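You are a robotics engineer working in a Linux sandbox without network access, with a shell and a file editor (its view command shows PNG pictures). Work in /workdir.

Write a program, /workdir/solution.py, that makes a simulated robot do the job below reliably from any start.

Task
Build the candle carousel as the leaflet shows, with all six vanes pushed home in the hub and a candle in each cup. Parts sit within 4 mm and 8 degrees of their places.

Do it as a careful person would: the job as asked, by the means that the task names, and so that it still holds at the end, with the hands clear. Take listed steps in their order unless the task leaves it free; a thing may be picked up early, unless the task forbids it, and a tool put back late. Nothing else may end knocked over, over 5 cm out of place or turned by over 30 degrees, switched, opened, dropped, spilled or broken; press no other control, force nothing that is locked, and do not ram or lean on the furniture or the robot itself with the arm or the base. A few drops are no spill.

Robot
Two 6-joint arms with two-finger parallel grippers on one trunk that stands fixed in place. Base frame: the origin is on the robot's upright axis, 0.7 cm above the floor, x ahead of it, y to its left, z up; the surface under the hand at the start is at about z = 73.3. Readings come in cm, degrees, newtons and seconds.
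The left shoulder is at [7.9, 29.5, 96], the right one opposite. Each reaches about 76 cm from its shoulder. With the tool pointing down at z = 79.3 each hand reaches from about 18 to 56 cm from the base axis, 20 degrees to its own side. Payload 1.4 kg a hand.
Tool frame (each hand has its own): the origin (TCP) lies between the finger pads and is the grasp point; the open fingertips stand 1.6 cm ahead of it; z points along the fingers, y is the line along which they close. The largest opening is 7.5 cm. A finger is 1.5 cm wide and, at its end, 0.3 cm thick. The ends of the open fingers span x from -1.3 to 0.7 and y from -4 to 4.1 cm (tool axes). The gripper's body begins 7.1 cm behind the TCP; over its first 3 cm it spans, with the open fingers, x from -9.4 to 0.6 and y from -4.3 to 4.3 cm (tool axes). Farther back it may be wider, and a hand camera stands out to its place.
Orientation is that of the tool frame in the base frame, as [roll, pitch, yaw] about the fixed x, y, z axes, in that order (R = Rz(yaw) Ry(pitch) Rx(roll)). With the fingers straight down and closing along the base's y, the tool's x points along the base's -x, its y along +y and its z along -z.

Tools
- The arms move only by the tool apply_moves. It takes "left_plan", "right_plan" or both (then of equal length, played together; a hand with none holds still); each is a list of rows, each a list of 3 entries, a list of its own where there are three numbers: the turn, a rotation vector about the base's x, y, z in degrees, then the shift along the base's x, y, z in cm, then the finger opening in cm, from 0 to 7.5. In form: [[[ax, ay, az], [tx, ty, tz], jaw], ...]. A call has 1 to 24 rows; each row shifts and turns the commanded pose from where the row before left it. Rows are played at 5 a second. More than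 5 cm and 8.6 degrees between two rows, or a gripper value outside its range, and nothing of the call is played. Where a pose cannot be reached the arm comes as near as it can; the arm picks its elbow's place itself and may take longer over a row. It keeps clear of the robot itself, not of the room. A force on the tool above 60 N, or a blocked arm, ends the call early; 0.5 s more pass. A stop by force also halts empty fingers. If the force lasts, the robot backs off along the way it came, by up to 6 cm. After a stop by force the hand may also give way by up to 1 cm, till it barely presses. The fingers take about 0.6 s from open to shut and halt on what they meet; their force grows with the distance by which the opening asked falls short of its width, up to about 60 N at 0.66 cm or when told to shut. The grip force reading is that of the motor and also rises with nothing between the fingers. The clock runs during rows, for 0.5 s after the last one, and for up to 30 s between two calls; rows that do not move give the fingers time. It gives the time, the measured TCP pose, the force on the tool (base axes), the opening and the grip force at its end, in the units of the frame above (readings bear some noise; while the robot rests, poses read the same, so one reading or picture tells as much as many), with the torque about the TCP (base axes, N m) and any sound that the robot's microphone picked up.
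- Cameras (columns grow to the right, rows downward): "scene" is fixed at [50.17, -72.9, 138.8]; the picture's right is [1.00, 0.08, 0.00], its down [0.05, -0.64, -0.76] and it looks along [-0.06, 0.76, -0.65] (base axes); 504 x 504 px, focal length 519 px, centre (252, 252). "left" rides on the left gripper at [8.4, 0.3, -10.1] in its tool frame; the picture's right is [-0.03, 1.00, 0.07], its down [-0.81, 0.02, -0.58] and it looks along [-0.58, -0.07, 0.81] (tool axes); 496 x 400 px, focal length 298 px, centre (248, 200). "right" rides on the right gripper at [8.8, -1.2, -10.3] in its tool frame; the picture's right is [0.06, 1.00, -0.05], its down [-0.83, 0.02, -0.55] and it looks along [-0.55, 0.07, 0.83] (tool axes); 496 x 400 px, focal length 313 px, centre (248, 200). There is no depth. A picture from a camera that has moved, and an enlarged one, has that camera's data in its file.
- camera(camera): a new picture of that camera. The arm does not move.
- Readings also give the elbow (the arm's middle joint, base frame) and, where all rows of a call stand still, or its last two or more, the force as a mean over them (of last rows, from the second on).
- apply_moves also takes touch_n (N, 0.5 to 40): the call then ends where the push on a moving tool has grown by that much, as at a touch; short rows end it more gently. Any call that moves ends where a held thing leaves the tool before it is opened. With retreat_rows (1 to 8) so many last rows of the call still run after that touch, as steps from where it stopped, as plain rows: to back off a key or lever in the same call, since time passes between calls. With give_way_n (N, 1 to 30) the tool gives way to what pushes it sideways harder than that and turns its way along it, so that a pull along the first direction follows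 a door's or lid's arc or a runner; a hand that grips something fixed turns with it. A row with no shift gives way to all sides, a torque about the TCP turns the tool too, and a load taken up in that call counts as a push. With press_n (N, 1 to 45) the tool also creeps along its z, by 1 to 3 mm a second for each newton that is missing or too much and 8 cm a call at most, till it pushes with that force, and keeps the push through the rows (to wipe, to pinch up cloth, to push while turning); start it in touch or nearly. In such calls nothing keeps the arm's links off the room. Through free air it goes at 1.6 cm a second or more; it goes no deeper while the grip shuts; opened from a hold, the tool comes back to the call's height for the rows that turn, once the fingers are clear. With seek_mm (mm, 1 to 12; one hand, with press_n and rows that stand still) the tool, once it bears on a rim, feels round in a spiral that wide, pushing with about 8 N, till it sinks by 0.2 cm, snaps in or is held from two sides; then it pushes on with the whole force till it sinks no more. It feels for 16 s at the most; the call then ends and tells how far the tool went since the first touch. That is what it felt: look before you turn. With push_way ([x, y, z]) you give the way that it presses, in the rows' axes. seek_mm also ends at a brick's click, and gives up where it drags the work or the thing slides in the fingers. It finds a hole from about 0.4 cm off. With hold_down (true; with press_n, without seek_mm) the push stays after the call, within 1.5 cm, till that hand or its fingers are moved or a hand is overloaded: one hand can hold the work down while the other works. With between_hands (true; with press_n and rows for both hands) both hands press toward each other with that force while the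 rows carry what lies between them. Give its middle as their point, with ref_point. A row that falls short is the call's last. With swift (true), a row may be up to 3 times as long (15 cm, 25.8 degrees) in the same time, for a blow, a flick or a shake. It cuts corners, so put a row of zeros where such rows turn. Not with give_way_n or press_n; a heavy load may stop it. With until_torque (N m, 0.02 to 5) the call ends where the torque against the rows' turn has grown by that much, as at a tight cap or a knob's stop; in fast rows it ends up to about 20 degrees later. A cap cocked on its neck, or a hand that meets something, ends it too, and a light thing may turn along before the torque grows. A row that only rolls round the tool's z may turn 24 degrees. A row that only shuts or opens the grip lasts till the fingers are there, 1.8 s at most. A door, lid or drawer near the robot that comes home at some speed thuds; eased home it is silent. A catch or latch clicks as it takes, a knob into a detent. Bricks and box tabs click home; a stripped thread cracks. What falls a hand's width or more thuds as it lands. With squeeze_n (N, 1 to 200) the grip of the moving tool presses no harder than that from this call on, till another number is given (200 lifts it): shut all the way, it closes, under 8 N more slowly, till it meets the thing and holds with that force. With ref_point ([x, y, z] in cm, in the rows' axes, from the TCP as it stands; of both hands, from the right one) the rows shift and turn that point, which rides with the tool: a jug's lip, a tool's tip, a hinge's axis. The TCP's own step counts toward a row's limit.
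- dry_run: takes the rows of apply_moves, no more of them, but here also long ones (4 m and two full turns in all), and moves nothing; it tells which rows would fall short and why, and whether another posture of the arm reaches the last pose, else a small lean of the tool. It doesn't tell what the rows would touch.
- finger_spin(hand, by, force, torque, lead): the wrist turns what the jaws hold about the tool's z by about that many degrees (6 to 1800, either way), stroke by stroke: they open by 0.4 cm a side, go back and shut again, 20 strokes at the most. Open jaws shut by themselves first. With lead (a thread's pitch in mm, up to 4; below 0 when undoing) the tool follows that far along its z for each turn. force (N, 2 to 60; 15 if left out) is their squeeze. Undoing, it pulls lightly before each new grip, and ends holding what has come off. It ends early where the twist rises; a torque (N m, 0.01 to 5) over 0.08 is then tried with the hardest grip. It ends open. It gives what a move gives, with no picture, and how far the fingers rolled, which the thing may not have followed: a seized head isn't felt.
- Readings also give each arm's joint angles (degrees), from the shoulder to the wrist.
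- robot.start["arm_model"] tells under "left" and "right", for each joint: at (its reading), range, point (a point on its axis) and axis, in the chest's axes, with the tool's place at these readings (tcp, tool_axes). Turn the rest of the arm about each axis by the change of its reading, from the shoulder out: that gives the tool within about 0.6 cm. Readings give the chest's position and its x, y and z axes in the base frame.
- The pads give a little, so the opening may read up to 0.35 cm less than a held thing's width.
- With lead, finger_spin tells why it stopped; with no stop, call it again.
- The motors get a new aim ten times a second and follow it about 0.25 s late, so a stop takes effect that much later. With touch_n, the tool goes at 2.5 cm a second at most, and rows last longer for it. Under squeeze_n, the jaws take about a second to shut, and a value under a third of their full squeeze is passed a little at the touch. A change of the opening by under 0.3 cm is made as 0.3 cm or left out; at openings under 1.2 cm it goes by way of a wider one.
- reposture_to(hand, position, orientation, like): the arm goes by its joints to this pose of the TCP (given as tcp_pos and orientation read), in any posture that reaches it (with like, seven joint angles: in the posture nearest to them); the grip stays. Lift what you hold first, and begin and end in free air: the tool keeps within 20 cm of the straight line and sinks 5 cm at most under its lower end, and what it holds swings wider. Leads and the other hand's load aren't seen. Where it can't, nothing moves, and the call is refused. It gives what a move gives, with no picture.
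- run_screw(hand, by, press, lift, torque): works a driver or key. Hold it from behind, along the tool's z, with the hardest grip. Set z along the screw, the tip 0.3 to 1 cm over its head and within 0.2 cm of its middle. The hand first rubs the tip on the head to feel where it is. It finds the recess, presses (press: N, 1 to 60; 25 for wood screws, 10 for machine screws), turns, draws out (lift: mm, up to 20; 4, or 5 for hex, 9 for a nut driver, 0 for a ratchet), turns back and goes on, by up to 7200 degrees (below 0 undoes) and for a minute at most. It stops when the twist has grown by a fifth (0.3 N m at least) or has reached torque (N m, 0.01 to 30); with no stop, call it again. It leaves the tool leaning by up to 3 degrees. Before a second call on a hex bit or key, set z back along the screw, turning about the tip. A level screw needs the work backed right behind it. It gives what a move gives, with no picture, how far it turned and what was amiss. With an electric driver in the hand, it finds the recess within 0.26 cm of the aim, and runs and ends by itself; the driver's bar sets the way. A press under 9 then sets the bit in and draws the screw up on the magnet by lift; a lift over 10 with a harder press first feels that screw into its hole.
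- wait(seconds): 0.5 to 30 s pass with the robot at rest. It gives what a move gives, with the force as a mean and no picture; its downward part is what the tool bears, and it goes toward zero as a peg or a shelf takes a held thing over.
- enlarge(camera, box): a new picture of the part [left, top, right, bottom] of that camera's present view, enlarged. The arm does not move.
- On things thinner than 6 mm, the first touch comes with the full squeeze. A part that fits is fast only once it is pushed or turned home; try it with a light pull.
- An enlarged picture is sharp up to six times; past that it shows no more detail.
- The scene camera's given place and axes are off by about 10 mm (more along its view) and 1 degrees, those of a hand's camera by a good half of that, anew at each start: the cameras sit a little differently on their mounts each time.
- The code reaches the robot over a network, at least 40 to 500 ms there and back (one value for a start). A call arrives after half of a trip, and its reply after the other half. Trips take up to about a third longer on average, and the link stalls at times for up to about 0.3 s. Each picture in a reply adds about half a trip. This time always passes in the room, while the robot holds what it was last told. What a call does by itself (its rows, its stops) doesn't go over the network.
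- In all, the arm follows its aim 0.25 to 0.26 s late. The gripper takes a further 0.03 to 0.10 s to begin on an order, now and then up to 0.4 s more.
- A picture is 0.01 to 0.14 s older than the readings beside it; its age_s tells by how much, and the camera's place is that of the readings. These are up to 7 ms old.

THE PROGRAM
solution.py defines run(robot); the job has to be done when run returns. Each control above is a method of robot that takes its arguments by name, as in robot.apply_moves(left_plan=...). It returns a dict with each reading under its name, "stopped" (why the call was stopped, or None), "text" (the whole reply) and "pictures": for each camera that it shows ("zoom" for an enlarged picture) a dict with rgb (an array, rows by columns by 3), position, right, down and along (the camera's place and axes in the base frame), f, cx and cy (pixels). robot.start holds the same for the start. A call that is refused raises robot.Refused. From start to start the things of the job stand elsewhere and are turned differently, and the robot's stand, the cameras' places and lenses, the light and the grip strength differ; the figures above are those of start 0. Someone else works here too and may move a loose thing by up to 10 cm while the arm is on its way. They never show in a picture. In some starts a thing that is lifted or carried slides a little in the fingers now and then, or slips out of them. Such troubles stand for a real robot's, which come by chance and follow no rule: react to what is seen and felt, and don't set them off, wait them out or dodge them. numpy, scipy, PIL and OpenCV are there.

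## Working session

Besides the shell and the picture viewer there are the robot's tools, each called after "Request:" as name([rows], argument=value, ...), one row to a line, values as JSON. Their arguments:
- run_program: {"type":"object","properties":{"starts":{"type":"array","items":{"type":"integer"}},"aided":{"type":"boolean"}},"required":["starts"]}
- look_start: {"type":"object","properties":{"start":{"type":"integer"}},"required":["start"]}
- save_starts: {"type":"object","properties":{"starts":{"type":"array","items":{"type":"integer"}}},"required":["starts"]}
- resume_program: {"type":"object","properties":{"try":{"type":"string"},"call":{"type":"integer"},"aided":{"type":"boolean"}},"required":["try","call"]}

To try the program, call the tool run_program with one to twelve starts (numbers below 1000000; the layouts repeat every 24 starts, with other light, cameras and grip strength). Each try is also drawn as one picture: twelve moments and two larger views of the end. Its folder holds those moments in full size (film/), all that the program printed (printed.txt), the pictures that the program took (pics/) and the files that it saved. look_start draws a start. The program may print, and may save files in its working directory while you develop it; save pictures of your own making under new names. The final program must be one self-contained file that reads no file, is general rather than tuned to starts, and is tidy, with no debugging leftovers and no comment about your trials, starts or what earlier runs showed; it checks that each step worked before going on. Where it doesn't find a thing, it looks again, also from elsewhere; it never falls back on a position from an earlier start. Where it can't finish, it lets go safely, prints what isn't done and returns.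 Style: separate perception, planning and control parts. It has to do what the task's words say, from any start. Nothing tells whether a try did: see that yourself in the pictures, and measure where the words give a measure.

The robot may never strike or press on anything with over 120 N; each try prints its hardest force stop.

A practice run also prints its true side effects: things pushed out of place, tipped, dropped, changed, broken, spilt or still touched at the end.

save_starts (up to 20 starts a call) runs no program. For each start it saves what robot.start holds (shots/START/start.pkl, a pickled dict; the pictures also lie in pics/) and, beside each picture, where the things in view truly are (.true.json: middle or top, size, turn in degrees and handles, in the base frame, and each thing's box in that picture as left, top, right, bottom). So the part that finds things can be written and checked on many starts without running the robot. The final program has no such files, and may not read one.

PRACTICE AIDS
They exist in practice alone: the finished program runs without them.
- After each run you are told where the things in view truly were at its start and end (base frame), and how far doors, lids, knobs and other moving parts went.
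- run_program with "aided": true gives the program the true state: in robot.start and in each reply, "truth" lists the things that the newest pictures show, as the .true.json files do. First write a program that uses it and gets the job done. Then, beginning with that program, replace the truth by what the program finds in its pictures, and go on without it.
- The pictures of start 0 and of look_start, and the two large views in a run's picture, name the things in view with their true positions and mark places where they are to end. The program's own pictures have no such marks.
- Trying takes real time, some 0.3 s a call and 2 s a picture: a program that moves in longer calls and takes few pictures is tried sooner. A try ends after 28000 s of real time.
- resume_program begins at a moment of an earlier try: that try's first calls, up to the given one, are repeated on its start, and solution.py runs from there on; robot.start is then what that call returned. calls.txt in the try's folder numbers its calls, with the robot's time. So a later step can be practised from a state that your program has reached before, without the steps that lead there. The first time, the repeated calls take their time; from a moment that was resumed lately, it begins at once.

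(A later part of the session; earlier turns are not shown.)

Request:
run_program(starts=[240,244,247,251,252,253,254,255,256,257,258,259])

```text
start 240: the program ran to its end; ended at 1715 s after 1501 calls; force stops 0; side effects: none; picture: runs/034_start240/film.png
truly, at the start (base frame, cm): carousel turntable middle [55.2, 24.5, 83.1], turned -83.0 degrees; carousel post middle [53.4, 41.2, 82.2], turned 11.0 degrees; carousel post middle [53.9, 35.7, 82.2], turned -108.0 degrees; carousel bridge middle [28.8, 27.6, 73.8], turned 97.0 degrees; vane hub middle [36.7, 26.3, 76.4], turned 78.0 degrees; carousel vane middle [32.2, -6.0, 73.9], turned 88.0 degrees; carousel vane middle [40.0, -14.8, 74.7], turned 5.0 degrees; carousel vane middle [57.4, -10.1, 75.9], turned -85.0 degrees; carousel vane middle [40.0, -34.7, 74.4], turned 86.0 degrees; carousel vane middle [50.3, -24.3, 75.9], turned -85.0 degrees; carousel vane middle [61.4, -29.1, 74.7], turned 148.0 degrees; carousel candle middle [48.1, 38.1, 76.7], turned 125.0 degrees; carousel candle middle [42.7, 38.6, 76.7], turned -53.0 degrees; carousel candle middle [29.1, 46.3, 75.8], turned 71.0 degrees; carousel candle middle [44.8, 35.7, 76.7], turned -78.0 degrees
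truly, at the end (base frame, cm): carousel turntable middle [49.7, 7.0, 85.0], turned 108.0 degrees; carousel post middle [49.3, 13.6, 82.3], turned -9.0 degrees; carousel post middle [50.2, 0.3, 82.3], turned -108.0 degrees; carousel bridge middle [49.7, 6.9, 89.3], turned 94.0 degrees; vane hub middle [49.7, 7.0, 94.3], turned 30.0 degrees; carousel vane middle [49.6, 13.7, 93.1], turned 91.0 degrees; carousel vane middle [43.9, 10.3, 93.1], turned 151.0 degrees; carousel vane middle [55.5, 10.4, 93.2], turned 30.0 degrees; carousel vane middle [44.0, 3.6, 93.2], turned -150.0 degrees; carousel vane middle [55.5, 3.7, 93.0], turned -30.0 degrees; carousel vane middle [49.7, 0.4, 93.1], turned -90.0 degrees; carousel candle middle [43.8, 11.4, 78.5], turned 113.0 degrees; carousel candle middle [55.1, 12.2, 78.5], turned -40.0 degrees; carousel candle middle [55.9, 2.6, 78.5], turned -80.0 degrees; carousel candle middle [44.4, 1.9, 78.5], turned 152.0 degrees
Setback: the candle does not go in.
built

start 244: the program ran to its end; ended at 1479 s after 1404 calls; force stops 0; side effects: none; picture: runs/034_start244/film.png
truly, at the start (base frame, cm): carousel turntable middle [47.9, 32.4, 83.6], turned 91.0 degrees; carousel post middle [49.1, 49.2, 82.6], turned 50.0 degrees; carousel post middle [49.7, 43.5, 82.6], turned -118.0 degrees; carousel bridge middle [32.6, 15.8, 74.9], turned 91.0 degrees; vane hub middle [38.5, 26.0, 76.7], turned -50.0 degrees; carousel vane middle [31.3, -4.9, 74.9], turned 72.0 degrees; carousel vane middle [45.5, -4.3, 76.2], turned -84.0 degrees; carousel vane middle [57.6, -4.9, 75.5], turned -18.0 degrees; carousel vane middle [38.5, -24.3, 75.0], turned 36.0 degrees; carousel vane middle [47.1, -17.9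, 76.2], turned -84.0 degrees; carousel vane middle [58.7, -16.0, 75.0], turned 112.0 degrees; carousel candle middle [50.6, 54.3, 77.0], turned 78.0 degrees; carousel candle middle [55.9, 48.2, 76.1], turned 13.0 degrees; carousel candle middle [24.1, 40.1, 76.1], turned 105.0 degrees; carousel candle middle [42.3, 40.5, 77.0], turned -3.0 degrees
truly, at the end (base frame, cm): carousel turntable middle [46.2, 13.5, 85.6], turned -84.0 degrees; carousel post middle [45.5, 20.3, 82.7], turned -1.0 degrees; carousel post middle [47.0, 6.7, 82.7], turned 160.0 degrees; carousel bridge middle [46.2, 13.5, 89.9], turned 96.0 degrees; vane hub middle [46.2, 13.5, 95.0], turned -145.0 degrees; carousel vane middle [40.6, 9.6, 93.8], turned -145.0 degrees; carousel vane middle [51.8, 17.5, 94.0], turned 35.0 degrees; carousel vane middle [52.4, 10.7, 93.9], turned -25.0 degrees; carousel vane middle [40.0, 16.3, 93.8], turned 156.0 degrees; carousel vane middle [46.9, 6.7, 93.9], turned -84.0 degrees; carousel vane middle [45.6, 20.3, 93.8], turned 96.0 degrees; carousel candle middle [39.9, 17.8, 78.9], turned -6.0 degrees; carousel candle middle [40.9, 8.0, 78.9], turned -32.0 degrees; carousel candle middle [51.6, 19.1, 78.9], turned 69.0 degrees; carousel candle middle [52.6, 9.3, 78.9], turned 27.0 degrees
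built

start 247: the program ran to its end; ended at 2048 s after 1586 calls; force stops 0; side effects: none; picture: runs/034_start247/film.png
truly, at the start (base frame, cm): carousel turntable middle [52.6, 28.6, 84.8], turned 144.0 degrees; carousel post middle [53.9, 47.2, 83.8], turned -117.0 degrees; carousel post middle [54.4, 41.5, 83.8], turned -165.0 degrees; carousel bridge middle [37.0, 40.8, 76.0], turned 90.0 degrees; vane hub middle [41.6, 29.9, 77.8], turned 98.0 degrees; carousel vane middle [40.4, -6.6, 77.4], turned 14.0 degrees; carousel vane middle [54.9, -1.6, 76.1], turned -164.0 degrees; carousel vane middle [66.5, -15.6, 75.4], turned -121.0 degrees; carousel vane middle [42.2, -26.5, 76.2], turned -100.0 degrees; carousel vane middle [49.8, -20.8, 77.3], turned -85.0 degrees; carousel vane middle [58.5, -20.1, 77.3], turned -85.0 degrees; carousel candle middle [42.7, 48.7, 78.1], turned -122.0 degrees; carousel candle middle [45.6, 47.8, 78.1], turned 171.0 degrees; carousel candle middle [41.9, 36.2, 78.1], turned 167.0 degrees; carousel candle middle [36.0, 10.7, 78.1], turned -119.0 degrees; carousel project board middle [47.2, 11.4, 75.9], turned -85.0 degrees
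truly, at the end (base frame, cm): carousel turntable middle [50.2, 11.6, 86.8], turned 164.0 degrees; carousel post middle [49.6, 18.6, 83.9], turned -128.0 degrees; carousel post middle [50.8, 4.8, 83.9], turned -171.0 degrees; carousel bridge middle [50.2, 11.7, 91.3], turned -85.0 degrees; vane hub middle [50.3, 11.6, 96.4], turned 39.0 degrees; carousel vane middle [55.6, 15.9, 95.4], turned 39.0 degrees; carousel vane middle [51.3, 4.8, 95.3], turned -81.0 degrees; carousel vane middle [43.8, 14.1, 95.3], turned 159.0 degrees; carousel vane middle [49.1, 18.4, 95.3], turned 99.0 degrees; carousel vane middle [56.7, 9.1, 95.3], turned -21.0 degrees; carousel vane middle [44.9, 7.2, 95.3], turned -141.0 degrees; carousel candle middle [44.8, 6.2, 80.0], turned -142.0 degrees; carousel candle middle [43.9, 16.1, 80.1], turned 87.0 degrees; carousel candle middle [55.7, 17.2, 80.1], turned 142.0 degrees; carousel candle middle [56.7, 7.2, 80.0], turned -129.0 degrees
Setback: the vane has moved.
Setback: the vane has moved.
Setback: the fingers do not get to the vane.
Setback: the fingers did not close on the vane.
Setback: the fingers did not close on the vane.
Setback: the vane is not where it was.
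Setback: the fingers did not close on the vane.
built

start 251: the program ran to its end; ended at 2579 s after 1605 calls; force stops 0; side effects: none; picture: runs/034_start251/film.png
truly, at the start (base frame, cm): carousel turntable middle [52.9, 22.1, 84.7], turned -155.0 degrees; carousel post middle [56.8, 34.9, 83.8], turned 125.0 degrees; carousel post middle [57.0, 29.1, 83.8], turned 124.0 degrees; carousel bridge middle [38.3, 4.9, 76.0], turned 85.0 degrees; vane hub middle [45.2, 16.5, 77.8], turned -154.0 degrees; carousel vane middle [34.2, -16.6, 76.0], turned 129.0 degrees; carousel vane middle [48.7, -18.5, 77.2], turned -88.0 degrees; carousel vane middle [59.4, -13.5, 76.6], turned 15.0 degrees; carousel vane middle [37.2, -36.6, 76.0], turned 179.0 degrees; carousel vane middle [39.5, -25.7, 76.0], turned -4.0 degrees; carousel vane middle [61.2, -32.8, 76.0], turned 31.0 degrees; carousel candle middle [65.2, 17.5, 75.7], turned 104.0 degrees; carousel candle middle [33.0, 41.1, 77.2], turned 60.0 degrees; carousel candle middle [36.0, 33.1, 78.1], turned -71.0 degrees; carousel candle middle [62.2, 24.5, 78.1], turned 40.0 degrees
truly, at the end (base frame, cm): carousel turntable middle [51.1, 0.0, 86.7], turned -8.0 degrees; carousel post middle [50.9, 6.9, 83.8], turned 99.0 degrees; carousel post middle [51.3, -6.9, 83.8], turned 108.0 degrees; carousel bridge middle [51.1, -0.1, 91.1], turned 92.0 degrees; vane hub middle [51.1, 0.0, 96.2], turned 149.0 degrees; carousel vane middle [51.0, -6.9, 95.1], turned -91.0 degrees; carousel vane middle [57.1, 3.4, 95.2], turned 29.0 degrees; carousel vane middle [57.0, -3.5, 95.2], turned -31.0 degrees; carousel vane middle [45.2, 3.5, 95.1], turned 149.0 degrees; carousel vane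 middle [45.1, -3.4, 95.1], turned -151.0 degrees; carousel vane middle [51.0, 6.9, 95.1], turned 91.0 degrees; carousel candle middle [45.1, 4.8, 80.0], turned -58.0 degrees; carousel candle middle [56.9, 5.2, 80.0], turned 9.0 degrees; carousel candle middle [57.2, -4.8, 80.0], turned -95.0 degrees; carousel candle middle [45.4, -5.2, 80.0], turned -64.0 degrees
Setback: the fingers do not get to the candle.
Setback: the fingers do not get to the candle.
Setback: the vane has moved.
Setback: the fingers did not close on the vane.
built

start 252: the program ran to its end; ended at 1463 s after 1257 calls; force stops 0; side effects: none; picture: runs/034_start252/film.png
truly, at the start (base frame, cm): carousel turntable middle [50.4, 28.2, 84.1], turned -177.0 degrees; carousel post middle [51.7, 43.3, 83.2], turned 69.0 degrees; carousel post middle [52.1, 37.6, 83.2], turned 136.0 degrees; carousel bridge middle [34.3, 12.8, 75.4], turned 93.0 degrees; vane hub middle [38.6, 26.9, 77.2], turned 104.0 degrees; carousel vane middle [34.4, -12.8, 75.5], turned -45.0 degrees; carousel vane middle [46.6, -11.6, 76.7], turned 99.0 degrees; carousel vane middle [62.6, -9.6, 74.7], turned -85.0 degrees; carousel vane middle [35.2, -24.0, 76.0], turned 172.0 degrees; carousel vane middle [47.9, -25.5, 76.7], turned 78.0 degrees; carousel vane middle [56.1, -23.6, 76.7], turned -85.0 degrees; carousel candle middle [36.8, 41.2, 77.5], turned -9.0 degrees; carousel candle middle [51.7, 47.9, 77.5], turned 86.0 degrees; carousel candle middle [46.1, 47.2, 77.5], turned -66.0 degrees; carousel candle middle [29.5, 17.4, 77.5], turned 155.0 degrees; carousel project board middle [44.9, 7.7, 75.2], turned -85.0 degrees
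truly, at the end (base frame, cm): carousel turntable middle [47.6, 8.1, 86.1], turned -66.0 degrees; carousel post middle [47.1, 14.9, 83.3], turned 57.0 degrees; carousel post middle [48.2, 1.2, 83.3], turned 72.0 degrees; carousel bridge middle [47.7, 8.1, 90.5], turned 95.0 degrees; vane hub middle [47.6, 8.1, 95.6], turned 91.0 degrees; carousel vane middle [47.7, 1.2, 94.5], turned -89.0 degrees; carousel vane middle [53.5, 11.6, 94.6], turned 31.0 degrees; carousel vane middle [41.6, 11.4, 94.5], turned 151.0 degrees; carousel vane middle [47.5, 14.9, 94.4], turned 91.0 degrees; carousel vane middle [53.6, 4.7, 94.5], turned -29.0 degrees; carousel vane middle [41.7, 4.6, 94.4], turned -149.0 degrees; carousel candle middle [54.0, 3.6, 79.4], turned -41.0 degrees; carousel candle middle [41.4, 12.6, 79.4], turned -5.0 degrees; carousel candle middle [42.2, 2.7, 79.4], turned -179.0 degrees; carousel candle middle [53.2, 13.5, 79.4], turned 153.0 degrees
built

start 253: the program ran to its end; ended at 1633 s after 1439 calls; force stops 0; side effects: none; picture: runs/034_start253/film.png
truly, at the start (base frame, cm): carousel turntable middle [47.8, 31.2, 83.6], turned 102.0 degrees; carousel post middle [57.2, 42.4, 82.6], turned -36.0 degrees; carousel post middle [56.6, 36.7, 82.6], turned 165.0 degrees; carousel bridge middle [33.2, 16.1, 74.9], turned 82.0 degrees; vane hub middle [37.3, 32.4, 76.6], turned 113.0 degrees; carousel vane middle [34.3, -7.4, 76.1], turned -93.0 degrees; carousel vane middle [27.9, 5.0, 74.1], turned -83.0 degrees; carousel vane middle [55.1, -6.6, 75.3], turned -4.0 degrees; carousel vane middle [30.8, -24.1, 75.1], turned -64.0 degrees; carousel vane middle [41.2, -23.3, 76.1], turned -96.0 degrees; carousel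 vane middle [49.8, -24.2, 76.1], turned -96.0 degrees; carousel candle middle [51.4, 36.7, 76.9], turned 150.0 degrees; carousel candle middle [32.9, 37.9, 76.9], turned -126.0 degrees; carousel candle middle [51.2, 41.2, 76.9], turned -68.0 degrees; carousel candle middle [32.1, 50.7, 76.0], turned 122.0 degrees; carousel project board middle [44.3, 8.6, 74.7], turned -96.0 degrees
truly, at the end (base frame, cm): carousel turntable middle [45.9, 9.1, 85.6], turned 172.0 degrees; carousel post middle [46.7, 15.8, 82.7], turned -57.0 degrees; carousel post middle [45.1, 2.2, 82.7], turned 156.0 degrees; carousel bridge middle [45.9, 9.0, 90.0], turned 83.0 degrees; vane hub middle [45.9, 9.1, 95.1], turned 33.0 degrees; carousel vane middle [51.6, 12.8, 94.0], turned 33.0 degrees; carousel vane middle [46.2, 2.2, 94.0], turned -87.0 degrees; carousel vane middle [52.0, 5.9, 94.0], turned -27.0 degrees; carousel vane middle [45.5, 15.9, 93.9], turned 93.0 degrees; carousel vane middle [40.1, 5.4, 94.0], turned -147.0 degrees; carousel vane middle [39.7, 12.2, 93.9], turned 153.0 degrees; carousel candle middle [40.4, 14.7, 78.9], turned 124.0 degrees; carousel candle middle [52.3, 13.3, 78.8], turned -165.0 degrees; carousel candle middle [39.3, 4.8, 78.9], turned -130.0 degrees; carousel candle middle [51.2, 3.4, 78.9], turned 69.0 degrees
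Setback: the left arm does not reach.
built

start 254: the program ran to its end; ended at 1571 s after 1354 calls; force stops 0; side effects: none; picture: runs/034_start254/film.png
truly, at the start (base frame, cm): carousel turntable middle [52.8, 16.1, 85.2], turned -36.0 degrees; carousel post middle [55.1, 34.2, 84.2], turned 6.0 degrees; carousel post middle [55.2, 28.4, 84.2], turned -73.0 degrees; carousel bridge middle [34.1, -3.7, 76.3], turned -66.0 degrees; vane hub middle [35.3, 17.6, 78.1], turned -44.0 degrees; carousel vane middle [36.7, -23.0, 76.4], turned 161.0 degrees; carousel vane middle [50.2, -19.9, 76.3], turned 55.0 degrees; carousel vane middle [61.6, -22.3, 76.3], turned -79.0 degrees; carousel vane middle [35.1, -39.5, 76.3], turned 95.0 degrees; carousel vane middle [47.3, -34.3, 77.6], turned -88.0 degrees; carousel vane middle [56.7, -40.1, 76.3], turned 51.0 degrees; carousel candle middle [59.7, 18.5, 78.4], turned 102.0 degrees; carousel candle middle [48.6, 33.7, 78.4], turned -150.0 degrees; carousel candle middle [58.3, 23.6, 78.4], turned 41.0 degrees; carousel candle middle [48.2, 38.9, 78.4], turned 164.0 degrees
truly, at the end (base frame, cm): carousel turntable middle [49.2, -1.4, 87.2], turned 75.0 degrees; carousel post middle [49.4, -8.5, 84.3], turned -32.0 degrees; carousel post middle [49.0, 5.6, 84.3], turned -104.0 degrees; carousel bridge middle [49.2, -1.4, 91.7], turned -88.0 degrees; vane hub middle [49.2, -1.4, 96.9], turned -149.0 degrees; carousel vane middle [49.3, -8.4, 95.7], turned -89.0 degrees; carousel vane middle [49.1, 5.6, 95.7], turned 91.0 degrees; carousel vane middle [43.1, 2.0, 95.7], turned 151.0 degrees; carousel vane middle [55.3, -4.8, 95.6], turned -29.0 degrees; carousel vane middle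 [55.2, 2.2, 95.7], turned 31.0 degrees; carousel vane middle [43.2, -5.0, 95.7], turned -149.0 degrees; carousel candle middle [55.4, -6.3, 80.3], turned 55.0 degrees; carousel candle middle [43.3, -6.7, 80.3], turned 153.0 degrees; carousel candle middle [43.0, 3.4, 80.3], turned -140.0 degrees; carousel candle middle [55.1, 3.8, 80.3], turned 146.0 degrees
Setback: the vane is not where it was.
Setback: the vane has moved.
built

start 255: the program ran to its end; ended at 2839 s after 1969 calls; force stops 0; side effects: none; picture: runs/034_start255/film.png
truly, at the start (base frame, cm): carousel turntable middle [50.0, 27.8, 83.9], turned 172.0 degrees; carousel post middle [54.3, 43.5, 82.9], turned 83.0 degrees; carousel post middle [54.1, 37.9, 82.9], turned -88.0 degrees; carousel bridge middle [30.5, 6.4, 75.4], turned -83.0 degrees; vane hub middle [38.6, 33.3, 77.1], turned -152.0 degrees; carousel vane middle [28.3, -9.1, 75.3], turned -34.0 degrees; carousel vane middle [43.3, -12.3, 75.4], turned 51.0 degrees; carousel vane middle [51.6, -9.4, 76.6], turned 95.0 degrees; carousel vane middle [34.1, -21.2, 76.6], turned 88.0 degrees; carousel vane middle [41.7, -28.5, 75.3], turned -79.0 degrees; carousel vane middle [50.9, -21.8, 76.6], turned -92.0 degrees; carousel candle middle [60.9, 50.6, 76.5], turned 92.0 degrees; carousel candle middle [29.7, 48.9, 76.5], turned 156.0 degrees; carousel candle middle [56.6, 41.1, 77.4], turned -104.0 degrees; carousel candle middle [32.3, 45.9, 77.4], turned 6.0 degrees; carousel project board middle [43.7, 9.8, 75.2], turned -92.0 degrees
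truly, at the end (base frame, cm): carousel turntable middle [37.7, 12.6, 85.8], turned 126.0 degrees; carousel post middle [33.4, 17.9, 83.0], turned -154.0 degrees; carousel post middle [41.9, 7.4, 83.0], turned -101.0 degrees; carousel bridge middle [37.7, 12.7, 90.1], turned -51.0 degrees; vane hub middle [37.7, 12.7, 95.1], turned 157.0 degrees; carousel vane middle [31.5, 15.2, 94.0], turned 158.0 degrees; carousel vane middle [32.4, 8.5, 94.0], turned -142.0 degrees; carousel vane middle [43.9, 10.1, 94.1], turned -23.0 degrees; carousel vane middle [43.0, 16.7, 94.1], turned 37.0 degrees; carousel vane middle [36.8, 19.3, 93.9], turned 98.0 degrees; carousel vane middle [38.5, 6.0, 94.0], turned -83.0 degrees; carousel candle middle [36.4, 5.3, 79.3], turned 112.0 degrees; carousel candle middle [39.1, 20.1, 79.2], turned 126.0 degrees; carousel candle middle [30.2, 12.8, 79.3], turned 49.0 degrees; carousel candle middle [45.2, 12.5, 79.2], turned 49.0 degrees
Setback: the left arm was stopped on its way.
Setback: the candle does not go in.
Setback: the candle or its seat is not where it should be.
Setback: a move can't be made (it would fall short).
Setback: the candle has moved.
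Setback: the candle is not where it was.
Setback: the candle is not where it was.
Setback: the bridge has moved.
Setback: a move can't be made (it would fall short).
Setback: a move can't be made (it would fall short).
Setback: a move can't be made (it would fall short).
Setback: a move can't be made (it would fall short).
Setback: a move can't be made (it would fall short).
Setback: a move can't be made (it would fall short).
Setback: a move can't be made (it would fall short).
Setback: a move can't be made (it would fall short).
Setback: a move can't be made (it would fall short).
Setback: a move can't be made (it would fall short).
Setback: a move can't be made (it would fall short).
built

start 256: the program ran to its end; ended at 2038 s after 1588 calls; force stops 0; side effects: none; picture: runs/034_start256/film.png
truly, at the start (base frame, cm): carousel turntable middle [55.1, 20.9, 84.7], turned 164.0 degrees; carousel post middle [56.1, 41.8, 83.7], turned 52.0 degrees; carousel post middle [56.7, 36.0, 83.7], turned 120.0 degrees; carousel bridge middle [33.9, 19.0, 75.8], turned 71.0 degrees; vane hub middle [43.5, 25.1, 77.6], turned -131.0 degrees; carousel vane middle [41.0, -11.2, 77.0], turned -168.0 degrees; carousel vane middle [51.5, -13.1, 77.1], turned -85.0 degrees; carousel vane middle [58.4, -10.4, 76.1], turned -81.0 degrees; carousel vane middle [43.6, -25.7, 77.1], turned -93.0 degrees; carousel vane middle [52.8, -27.2, 77.1], turned -85.0 degrees; carousel vane middle [62.7, -29.4, 75.9], turned -175.0 degrees; carousel candle middle [41.3, 42.8, 77.9], turned -129.0 degrees; carousel candle middle [65.4, 13.5, 77.1], turned -21.0 degrees; carousel candle middle [61.9, 30.2, 77.9], turned 156.0 degrees; carousel candle middle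 [48.7, 48.4, 77.1], turned 172.0 degrees; carousel project board middle [49.7, 5.4, 75.6], turned -85.0 degrees
truly, at the end (base frame, cm): carousel turntable middle [52.4, 5.7, 86.8], turned -75.0 degrees; carousel post middle [51.8, 12.7, 83.8], turned 31.0 degrees; carousel post middle [53.1, -1.3, 83.8], turned 111.0 degrees; carousel bridge middle [52.4, 5.7, 91.2], turned 95.0 degrees; vane hub middle [52.4, 5.7, 96.5], turned -150.0 degrees; carousel vane middle [58.4, 2.2, 95.4], turned -30.0 degrees; carousel vane middle [58.5, 9.2, 95.4], turned 30.0 degrees; carousel vane middle [52.3, -1.3, 95.4], turned -90.0 degrees; carousel vane middle [46.3, 2.2, 95.3], turned -150.0 degrees; carousel vane middle [46.3, 9.3, 95.3], turned 150.0 degrees; carousel vane middle [52.3, 12.8, 95.2], turned 90.0 degrees; carousel candle middle [58.0, 11.3, 79.9], turned -177.0 degrees; carousel candle middle [46.0, 10.2, 79.9], turned 8.0 degrees; carousel candle middle [46.9, 0.1, 79.9], turned 82.0 degrees; carousel candle middle [59.0, 1.2, 79.9], turned 160.0 degrees
Setback: the vane has moved.
Setback: the left arm was stopped on its way.
Setback: the vane does not go in.
Setback: the vane has moved.
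built

start 257: the program ran to its end; ended at 1544 s after 1307 calls; force stops 0; side effects: none; picture: runs/034_start257/film.png
truly, at the start (base frame, cm): carousel turntable middle [59.7, 19.7, 84.7], turned -47.0 degrees; carousel post middle [62.5, 36.6, 83.7], turned -90.0 degrees; carousel post middle [62.1, 31.0, 83.7], turned 63.0 degrees; carousel bridge middle [38.6, 2.4, 76.0], turned 67.0 degrees; vane hub middle [46.1, 23.2, 77.8], turned -39.0 degrees; carousel vane middle [32.6, -20.9, 75.2], turned -83.0 degrees; carousel vane middle [49.5, -15.3, 77.3], turned -94.0 degrees; carousel vane middle [58.0, -15.9, 77.3], turned -94.0 degrees; carousel vane middle [38.2, -32.9, 76.0], turned -29.0 degrees; carousel vane middle [48.5, -29.0, 77.3], turned -94.0 degrees; carousel vane middle [57.3, -30.3, 77.3], turned 66.0 degrees; carousel candle middle [38.8, 34.1, 78.1], turned -11.0 degrees; carousel candle middle [37.5, 44.7, 77.2], turned 157.0 degrees; carousel candle middle [60.6, 43.9, 77.2], turned 14.0 degrees; carousel candle middle [40.9, 17.5, 78.1], turned 4.0 degrees
truly, at the end (base frame, cm): carousel turntable middle [53.3, 2.8, 86.6], turned 40.0 degrees; carousel post middle [53.7, 9.6, 83.8], turned -109.0 degrees; carousel post middle [52.8, -4.0, 83.8], turned 44.0 degrees; carousel bridge middle [53.2, 2.8, 91.0], turned 86.0 degrees; vane hub middle [53.3, 2.8, 96.1], turned -89.0 degrees; carousel vane middle [53.2, 9.6, 94.9], turned 91.0 degrees; carousel vane middle [59.1, 6.3, 95.0], turned 31.0 degrees; carousel vane middle [59.2, -0.5, 95.0], turned -29.0 degrees; carousel vane middle [47.4, 6.1, 94.9], turned 151.0 degrees; carousel vane middle [47.5, -0.7, 95.0], turned -149.0 degrees; carousel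 vane middle [53.4, -4.0, 95.0], turned -89.0 degrees; carousel candle middle [47.1, -1.8, 80.0], turned -45.0 degrees; carousel candle middle [59.5, 7.3, 80.0], turned 101.0 degrees; carousel candle middle [47.7, 8.1, 80.0], turned -44.0 degrees; carousel candle middle [58.8, -2.5, 80.0], turned -30.0 degrees
built

start 258: the program ran to its end; ended at 1657 s after 1392 calls; force stops 0; side effects: none; picture: runs/034_start258/film.png
truly, at the start (base frame, cm): carousel turntable middle [57.0, 24.2, 83.3], turned 60.0 degrees; carousel post middle [59.7, 41.4, 82.3], turned 82.0 degrees; carousel post middle [59.7, 35.9, 82.3], turned 70.0 degrees; carousel bridge middle [37.1, 21.8, 74.9], turned -101.0 degrees; vane hub middle [47.9, 20.7, 76.6], turned -175.0 degrees; carousel vane middle [34.4, 3.7, 74.5], turned 136.0 degrees; carousel vane middle [35.1, -20.8, 74.2], turned 84.0 degrees; carousel vane middle [52.9, -14.5, 74.9], turned 174.0 degrees; carousel vane middle [42.4, -21.9, 76.1], turned 82.0 degrees; carousel vane middle [50.9, -24.8, 76.1], turned 81.0 degrees; carousel vane middle [58.9, -23.4, 76.1], turned -90.0 degrees; carousel candle middle [35.6, 50.5, 76.0], turned 42.0 degrees; carousel candle middle [54.1, 45.6, 76.8], turned -75.0 degrees; carousel candle middle [54.0, 50.0, 76.0], turned -7.0 degrees; carousel candle middle [45.9, 44.7, 76.8], turned 170.0 degrees; carousel project board middle [50.5, 7.7, 74.7], turned -90.0 degrees
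truly, at the end (base frame, cm): carousel turntable middle [53.2, 7.7, 85.2], turned 150.0 degrees; carousel post middle [53.2, 14.4, 82.4], turned 70.0 degrees; carousel post middle [53.2, 1.0, 82.4], turned 75.0 degrees; carousel bridge middle [53.2, 7.7, 89.5], turned -90.0 degrees; vane hub middle [53.2, 7.6, 94.4], turned 91.0 degrees; carousel vane middle [58.9, 11.0, 93.4], turned 31.0 degrees; carousel vane middle [53.1, 14.3, 93.3], turned 91.0 degrees; carousel vane middle [59.0, 4.4, 93.3], turned -30.0 degrees; carousel vane middle [47.5, 4.3, 93.3], turned -149.0 degrees; carousel vane middle [53.2, 1.0, 93.3], turned -90.0 degrees; carousel vane middle [47.4, 10.9, 93.3], turned 151.0 degrees; carousel candle middle [58.9, 12.5, 78.7], turned -20.0 degrees; carousel candle middle [47.4, 12.5, 78.7], turned -152.0 degrees; carousel candle middle [47.4, 2.9, 78.7], turned -108.0 degrees; carousel candle middle [58.9, 2.9, 78.7], turned 170.0 degrees
Setback: a move can't be made (it would fall short).
built

start 259: the program ran to its end; ended at 1927 s after 1455 calls; force stops 0; side effects: none; picture: runs/034_start259/film.png
truly, at the start (base frame, cm): carousel turntable middle [49.4, 20.8, 85.1], turned 85.0 degrees; carousel post middle [49.3, 38.3, 84.1], turned -153.0 degrees; carousel post middle [49.7, 32.5, 84.1], turned -142.0 degrees; carousel bridge middle [31.9, 7.7, 76.4], turned 86.0 degrees; vane hub middle [35.9, 23.3, 78.2], turned 53.0 degrees; carousel vane middle [31.1, -12.6, 76.4], turned 116.0 degrees; carousel vane middle [43.0, -15.2, 77.6], turned -87.0 degrees; carousel vane middle [51.6, -14.7, 77.6], turned -87.0 degrees; carousel vane middle [35.1, -32.6, 76.6], turned 10.0 degrees; carousel vane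 middle [43.8, -29.0, 77.6], turned -87.0 degrees; carousel vane middle [54.6, -31.2, 76.4], turned -11.0 degrees; carousel candle middle [55.7, 38.1, 77.6], turned 74.0 degrees; carousel candle middle [48.7, 43.3, 78.4], turned 52.0 degrees; carousel candle middle [23.8, 42.3, 77.6], turned 92.0 degrees; carousel candle middle [42.4, 41.8, 78.4], turned -127.0 degrees; carousel project board middle [41.9, 2.9, 76.2], turned -87.0 degrees
truly, at the end (base frame, cm): carousel turntable middle [46.0, 3.0, 87.1], turned -156.0 degrees; carousel post middle [45.3, 9.8, 84.2], turned -168.0 degrees; carousel post middle [46.6, -3.8, 84.2], turned -142.0 degrees; carousel bridge middle [45.9, 3.0, 91.5], turned 96.0 degrees; vane hub middle [46.0, 3.0, 96.6], turned -30.0 degrees; carousel vane middle [40.1, 6.5, 95.4], turned 149.0 degrees; carousel vane middle [51.9, 6.3, 95.5], turned 30.0 degrees; carousel vane middle [51.9, -0.5, 95.4], turned -30.0 degrees; carousel vane middle [40.0, -0.4, 95.5], turned -150.0 degrees; carousel vane middle [45.9, -3.9, 95.4], turned -90.0 degrees; carousel vane middle [46.0, 9.8, 95.4], turned 90.0 degrees; carousel candle middle [39.6, 7.4, 80.4], turned 55.0 degrees; carousel candle middle [40.6, -2.4, 80.4], turned -48.0 degrees; carousel candle middle [51.3, 8.6, 80.4], turned -5.0 degrees; carousel candle middle [52.4, -1.3, 80.4], turned -109.0 degrees
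Setback: the candle is not where it was.
Setback: the vane has moved.
Setback: the fingers do not get to the vane.
Setback: the fingers do not get to the vane.
Setback: the fingers do not get to the vane.
Setback: the fingers do not get to the vane.
built
```

```bash
cd /workdir; ls; wc -l src/*.py; cp -r src src_034; ls runs | tail -20
```

```text
__pycache__
build
exp
pics
runs
shots
solution.py
src
src_030
src_032
src_033
start0
tools
v
   197 src/a_geom.py
   134 src/b_shapes.py
   132 src/c_kit.py
    86 src/d_view.py
   140 src/e_fit.py
   107 src/f_belief.py
   165 src/g_world.py
   338 src/h_eyes.py
   141 src/i_plan.py
   403 src/i_tasks.py
   134 src/j_drive.py
   670 src/k_job.py
  2647 total
033_start22
033_start23
033_start3
033_start5
033_start6
033_start8
033_start9
034_start240
034_start244
034_start247
034_start251
034_start252
034_start253
034_start254
034_start255
034_start256
034_start257
034_start258
034_start259
mock
```

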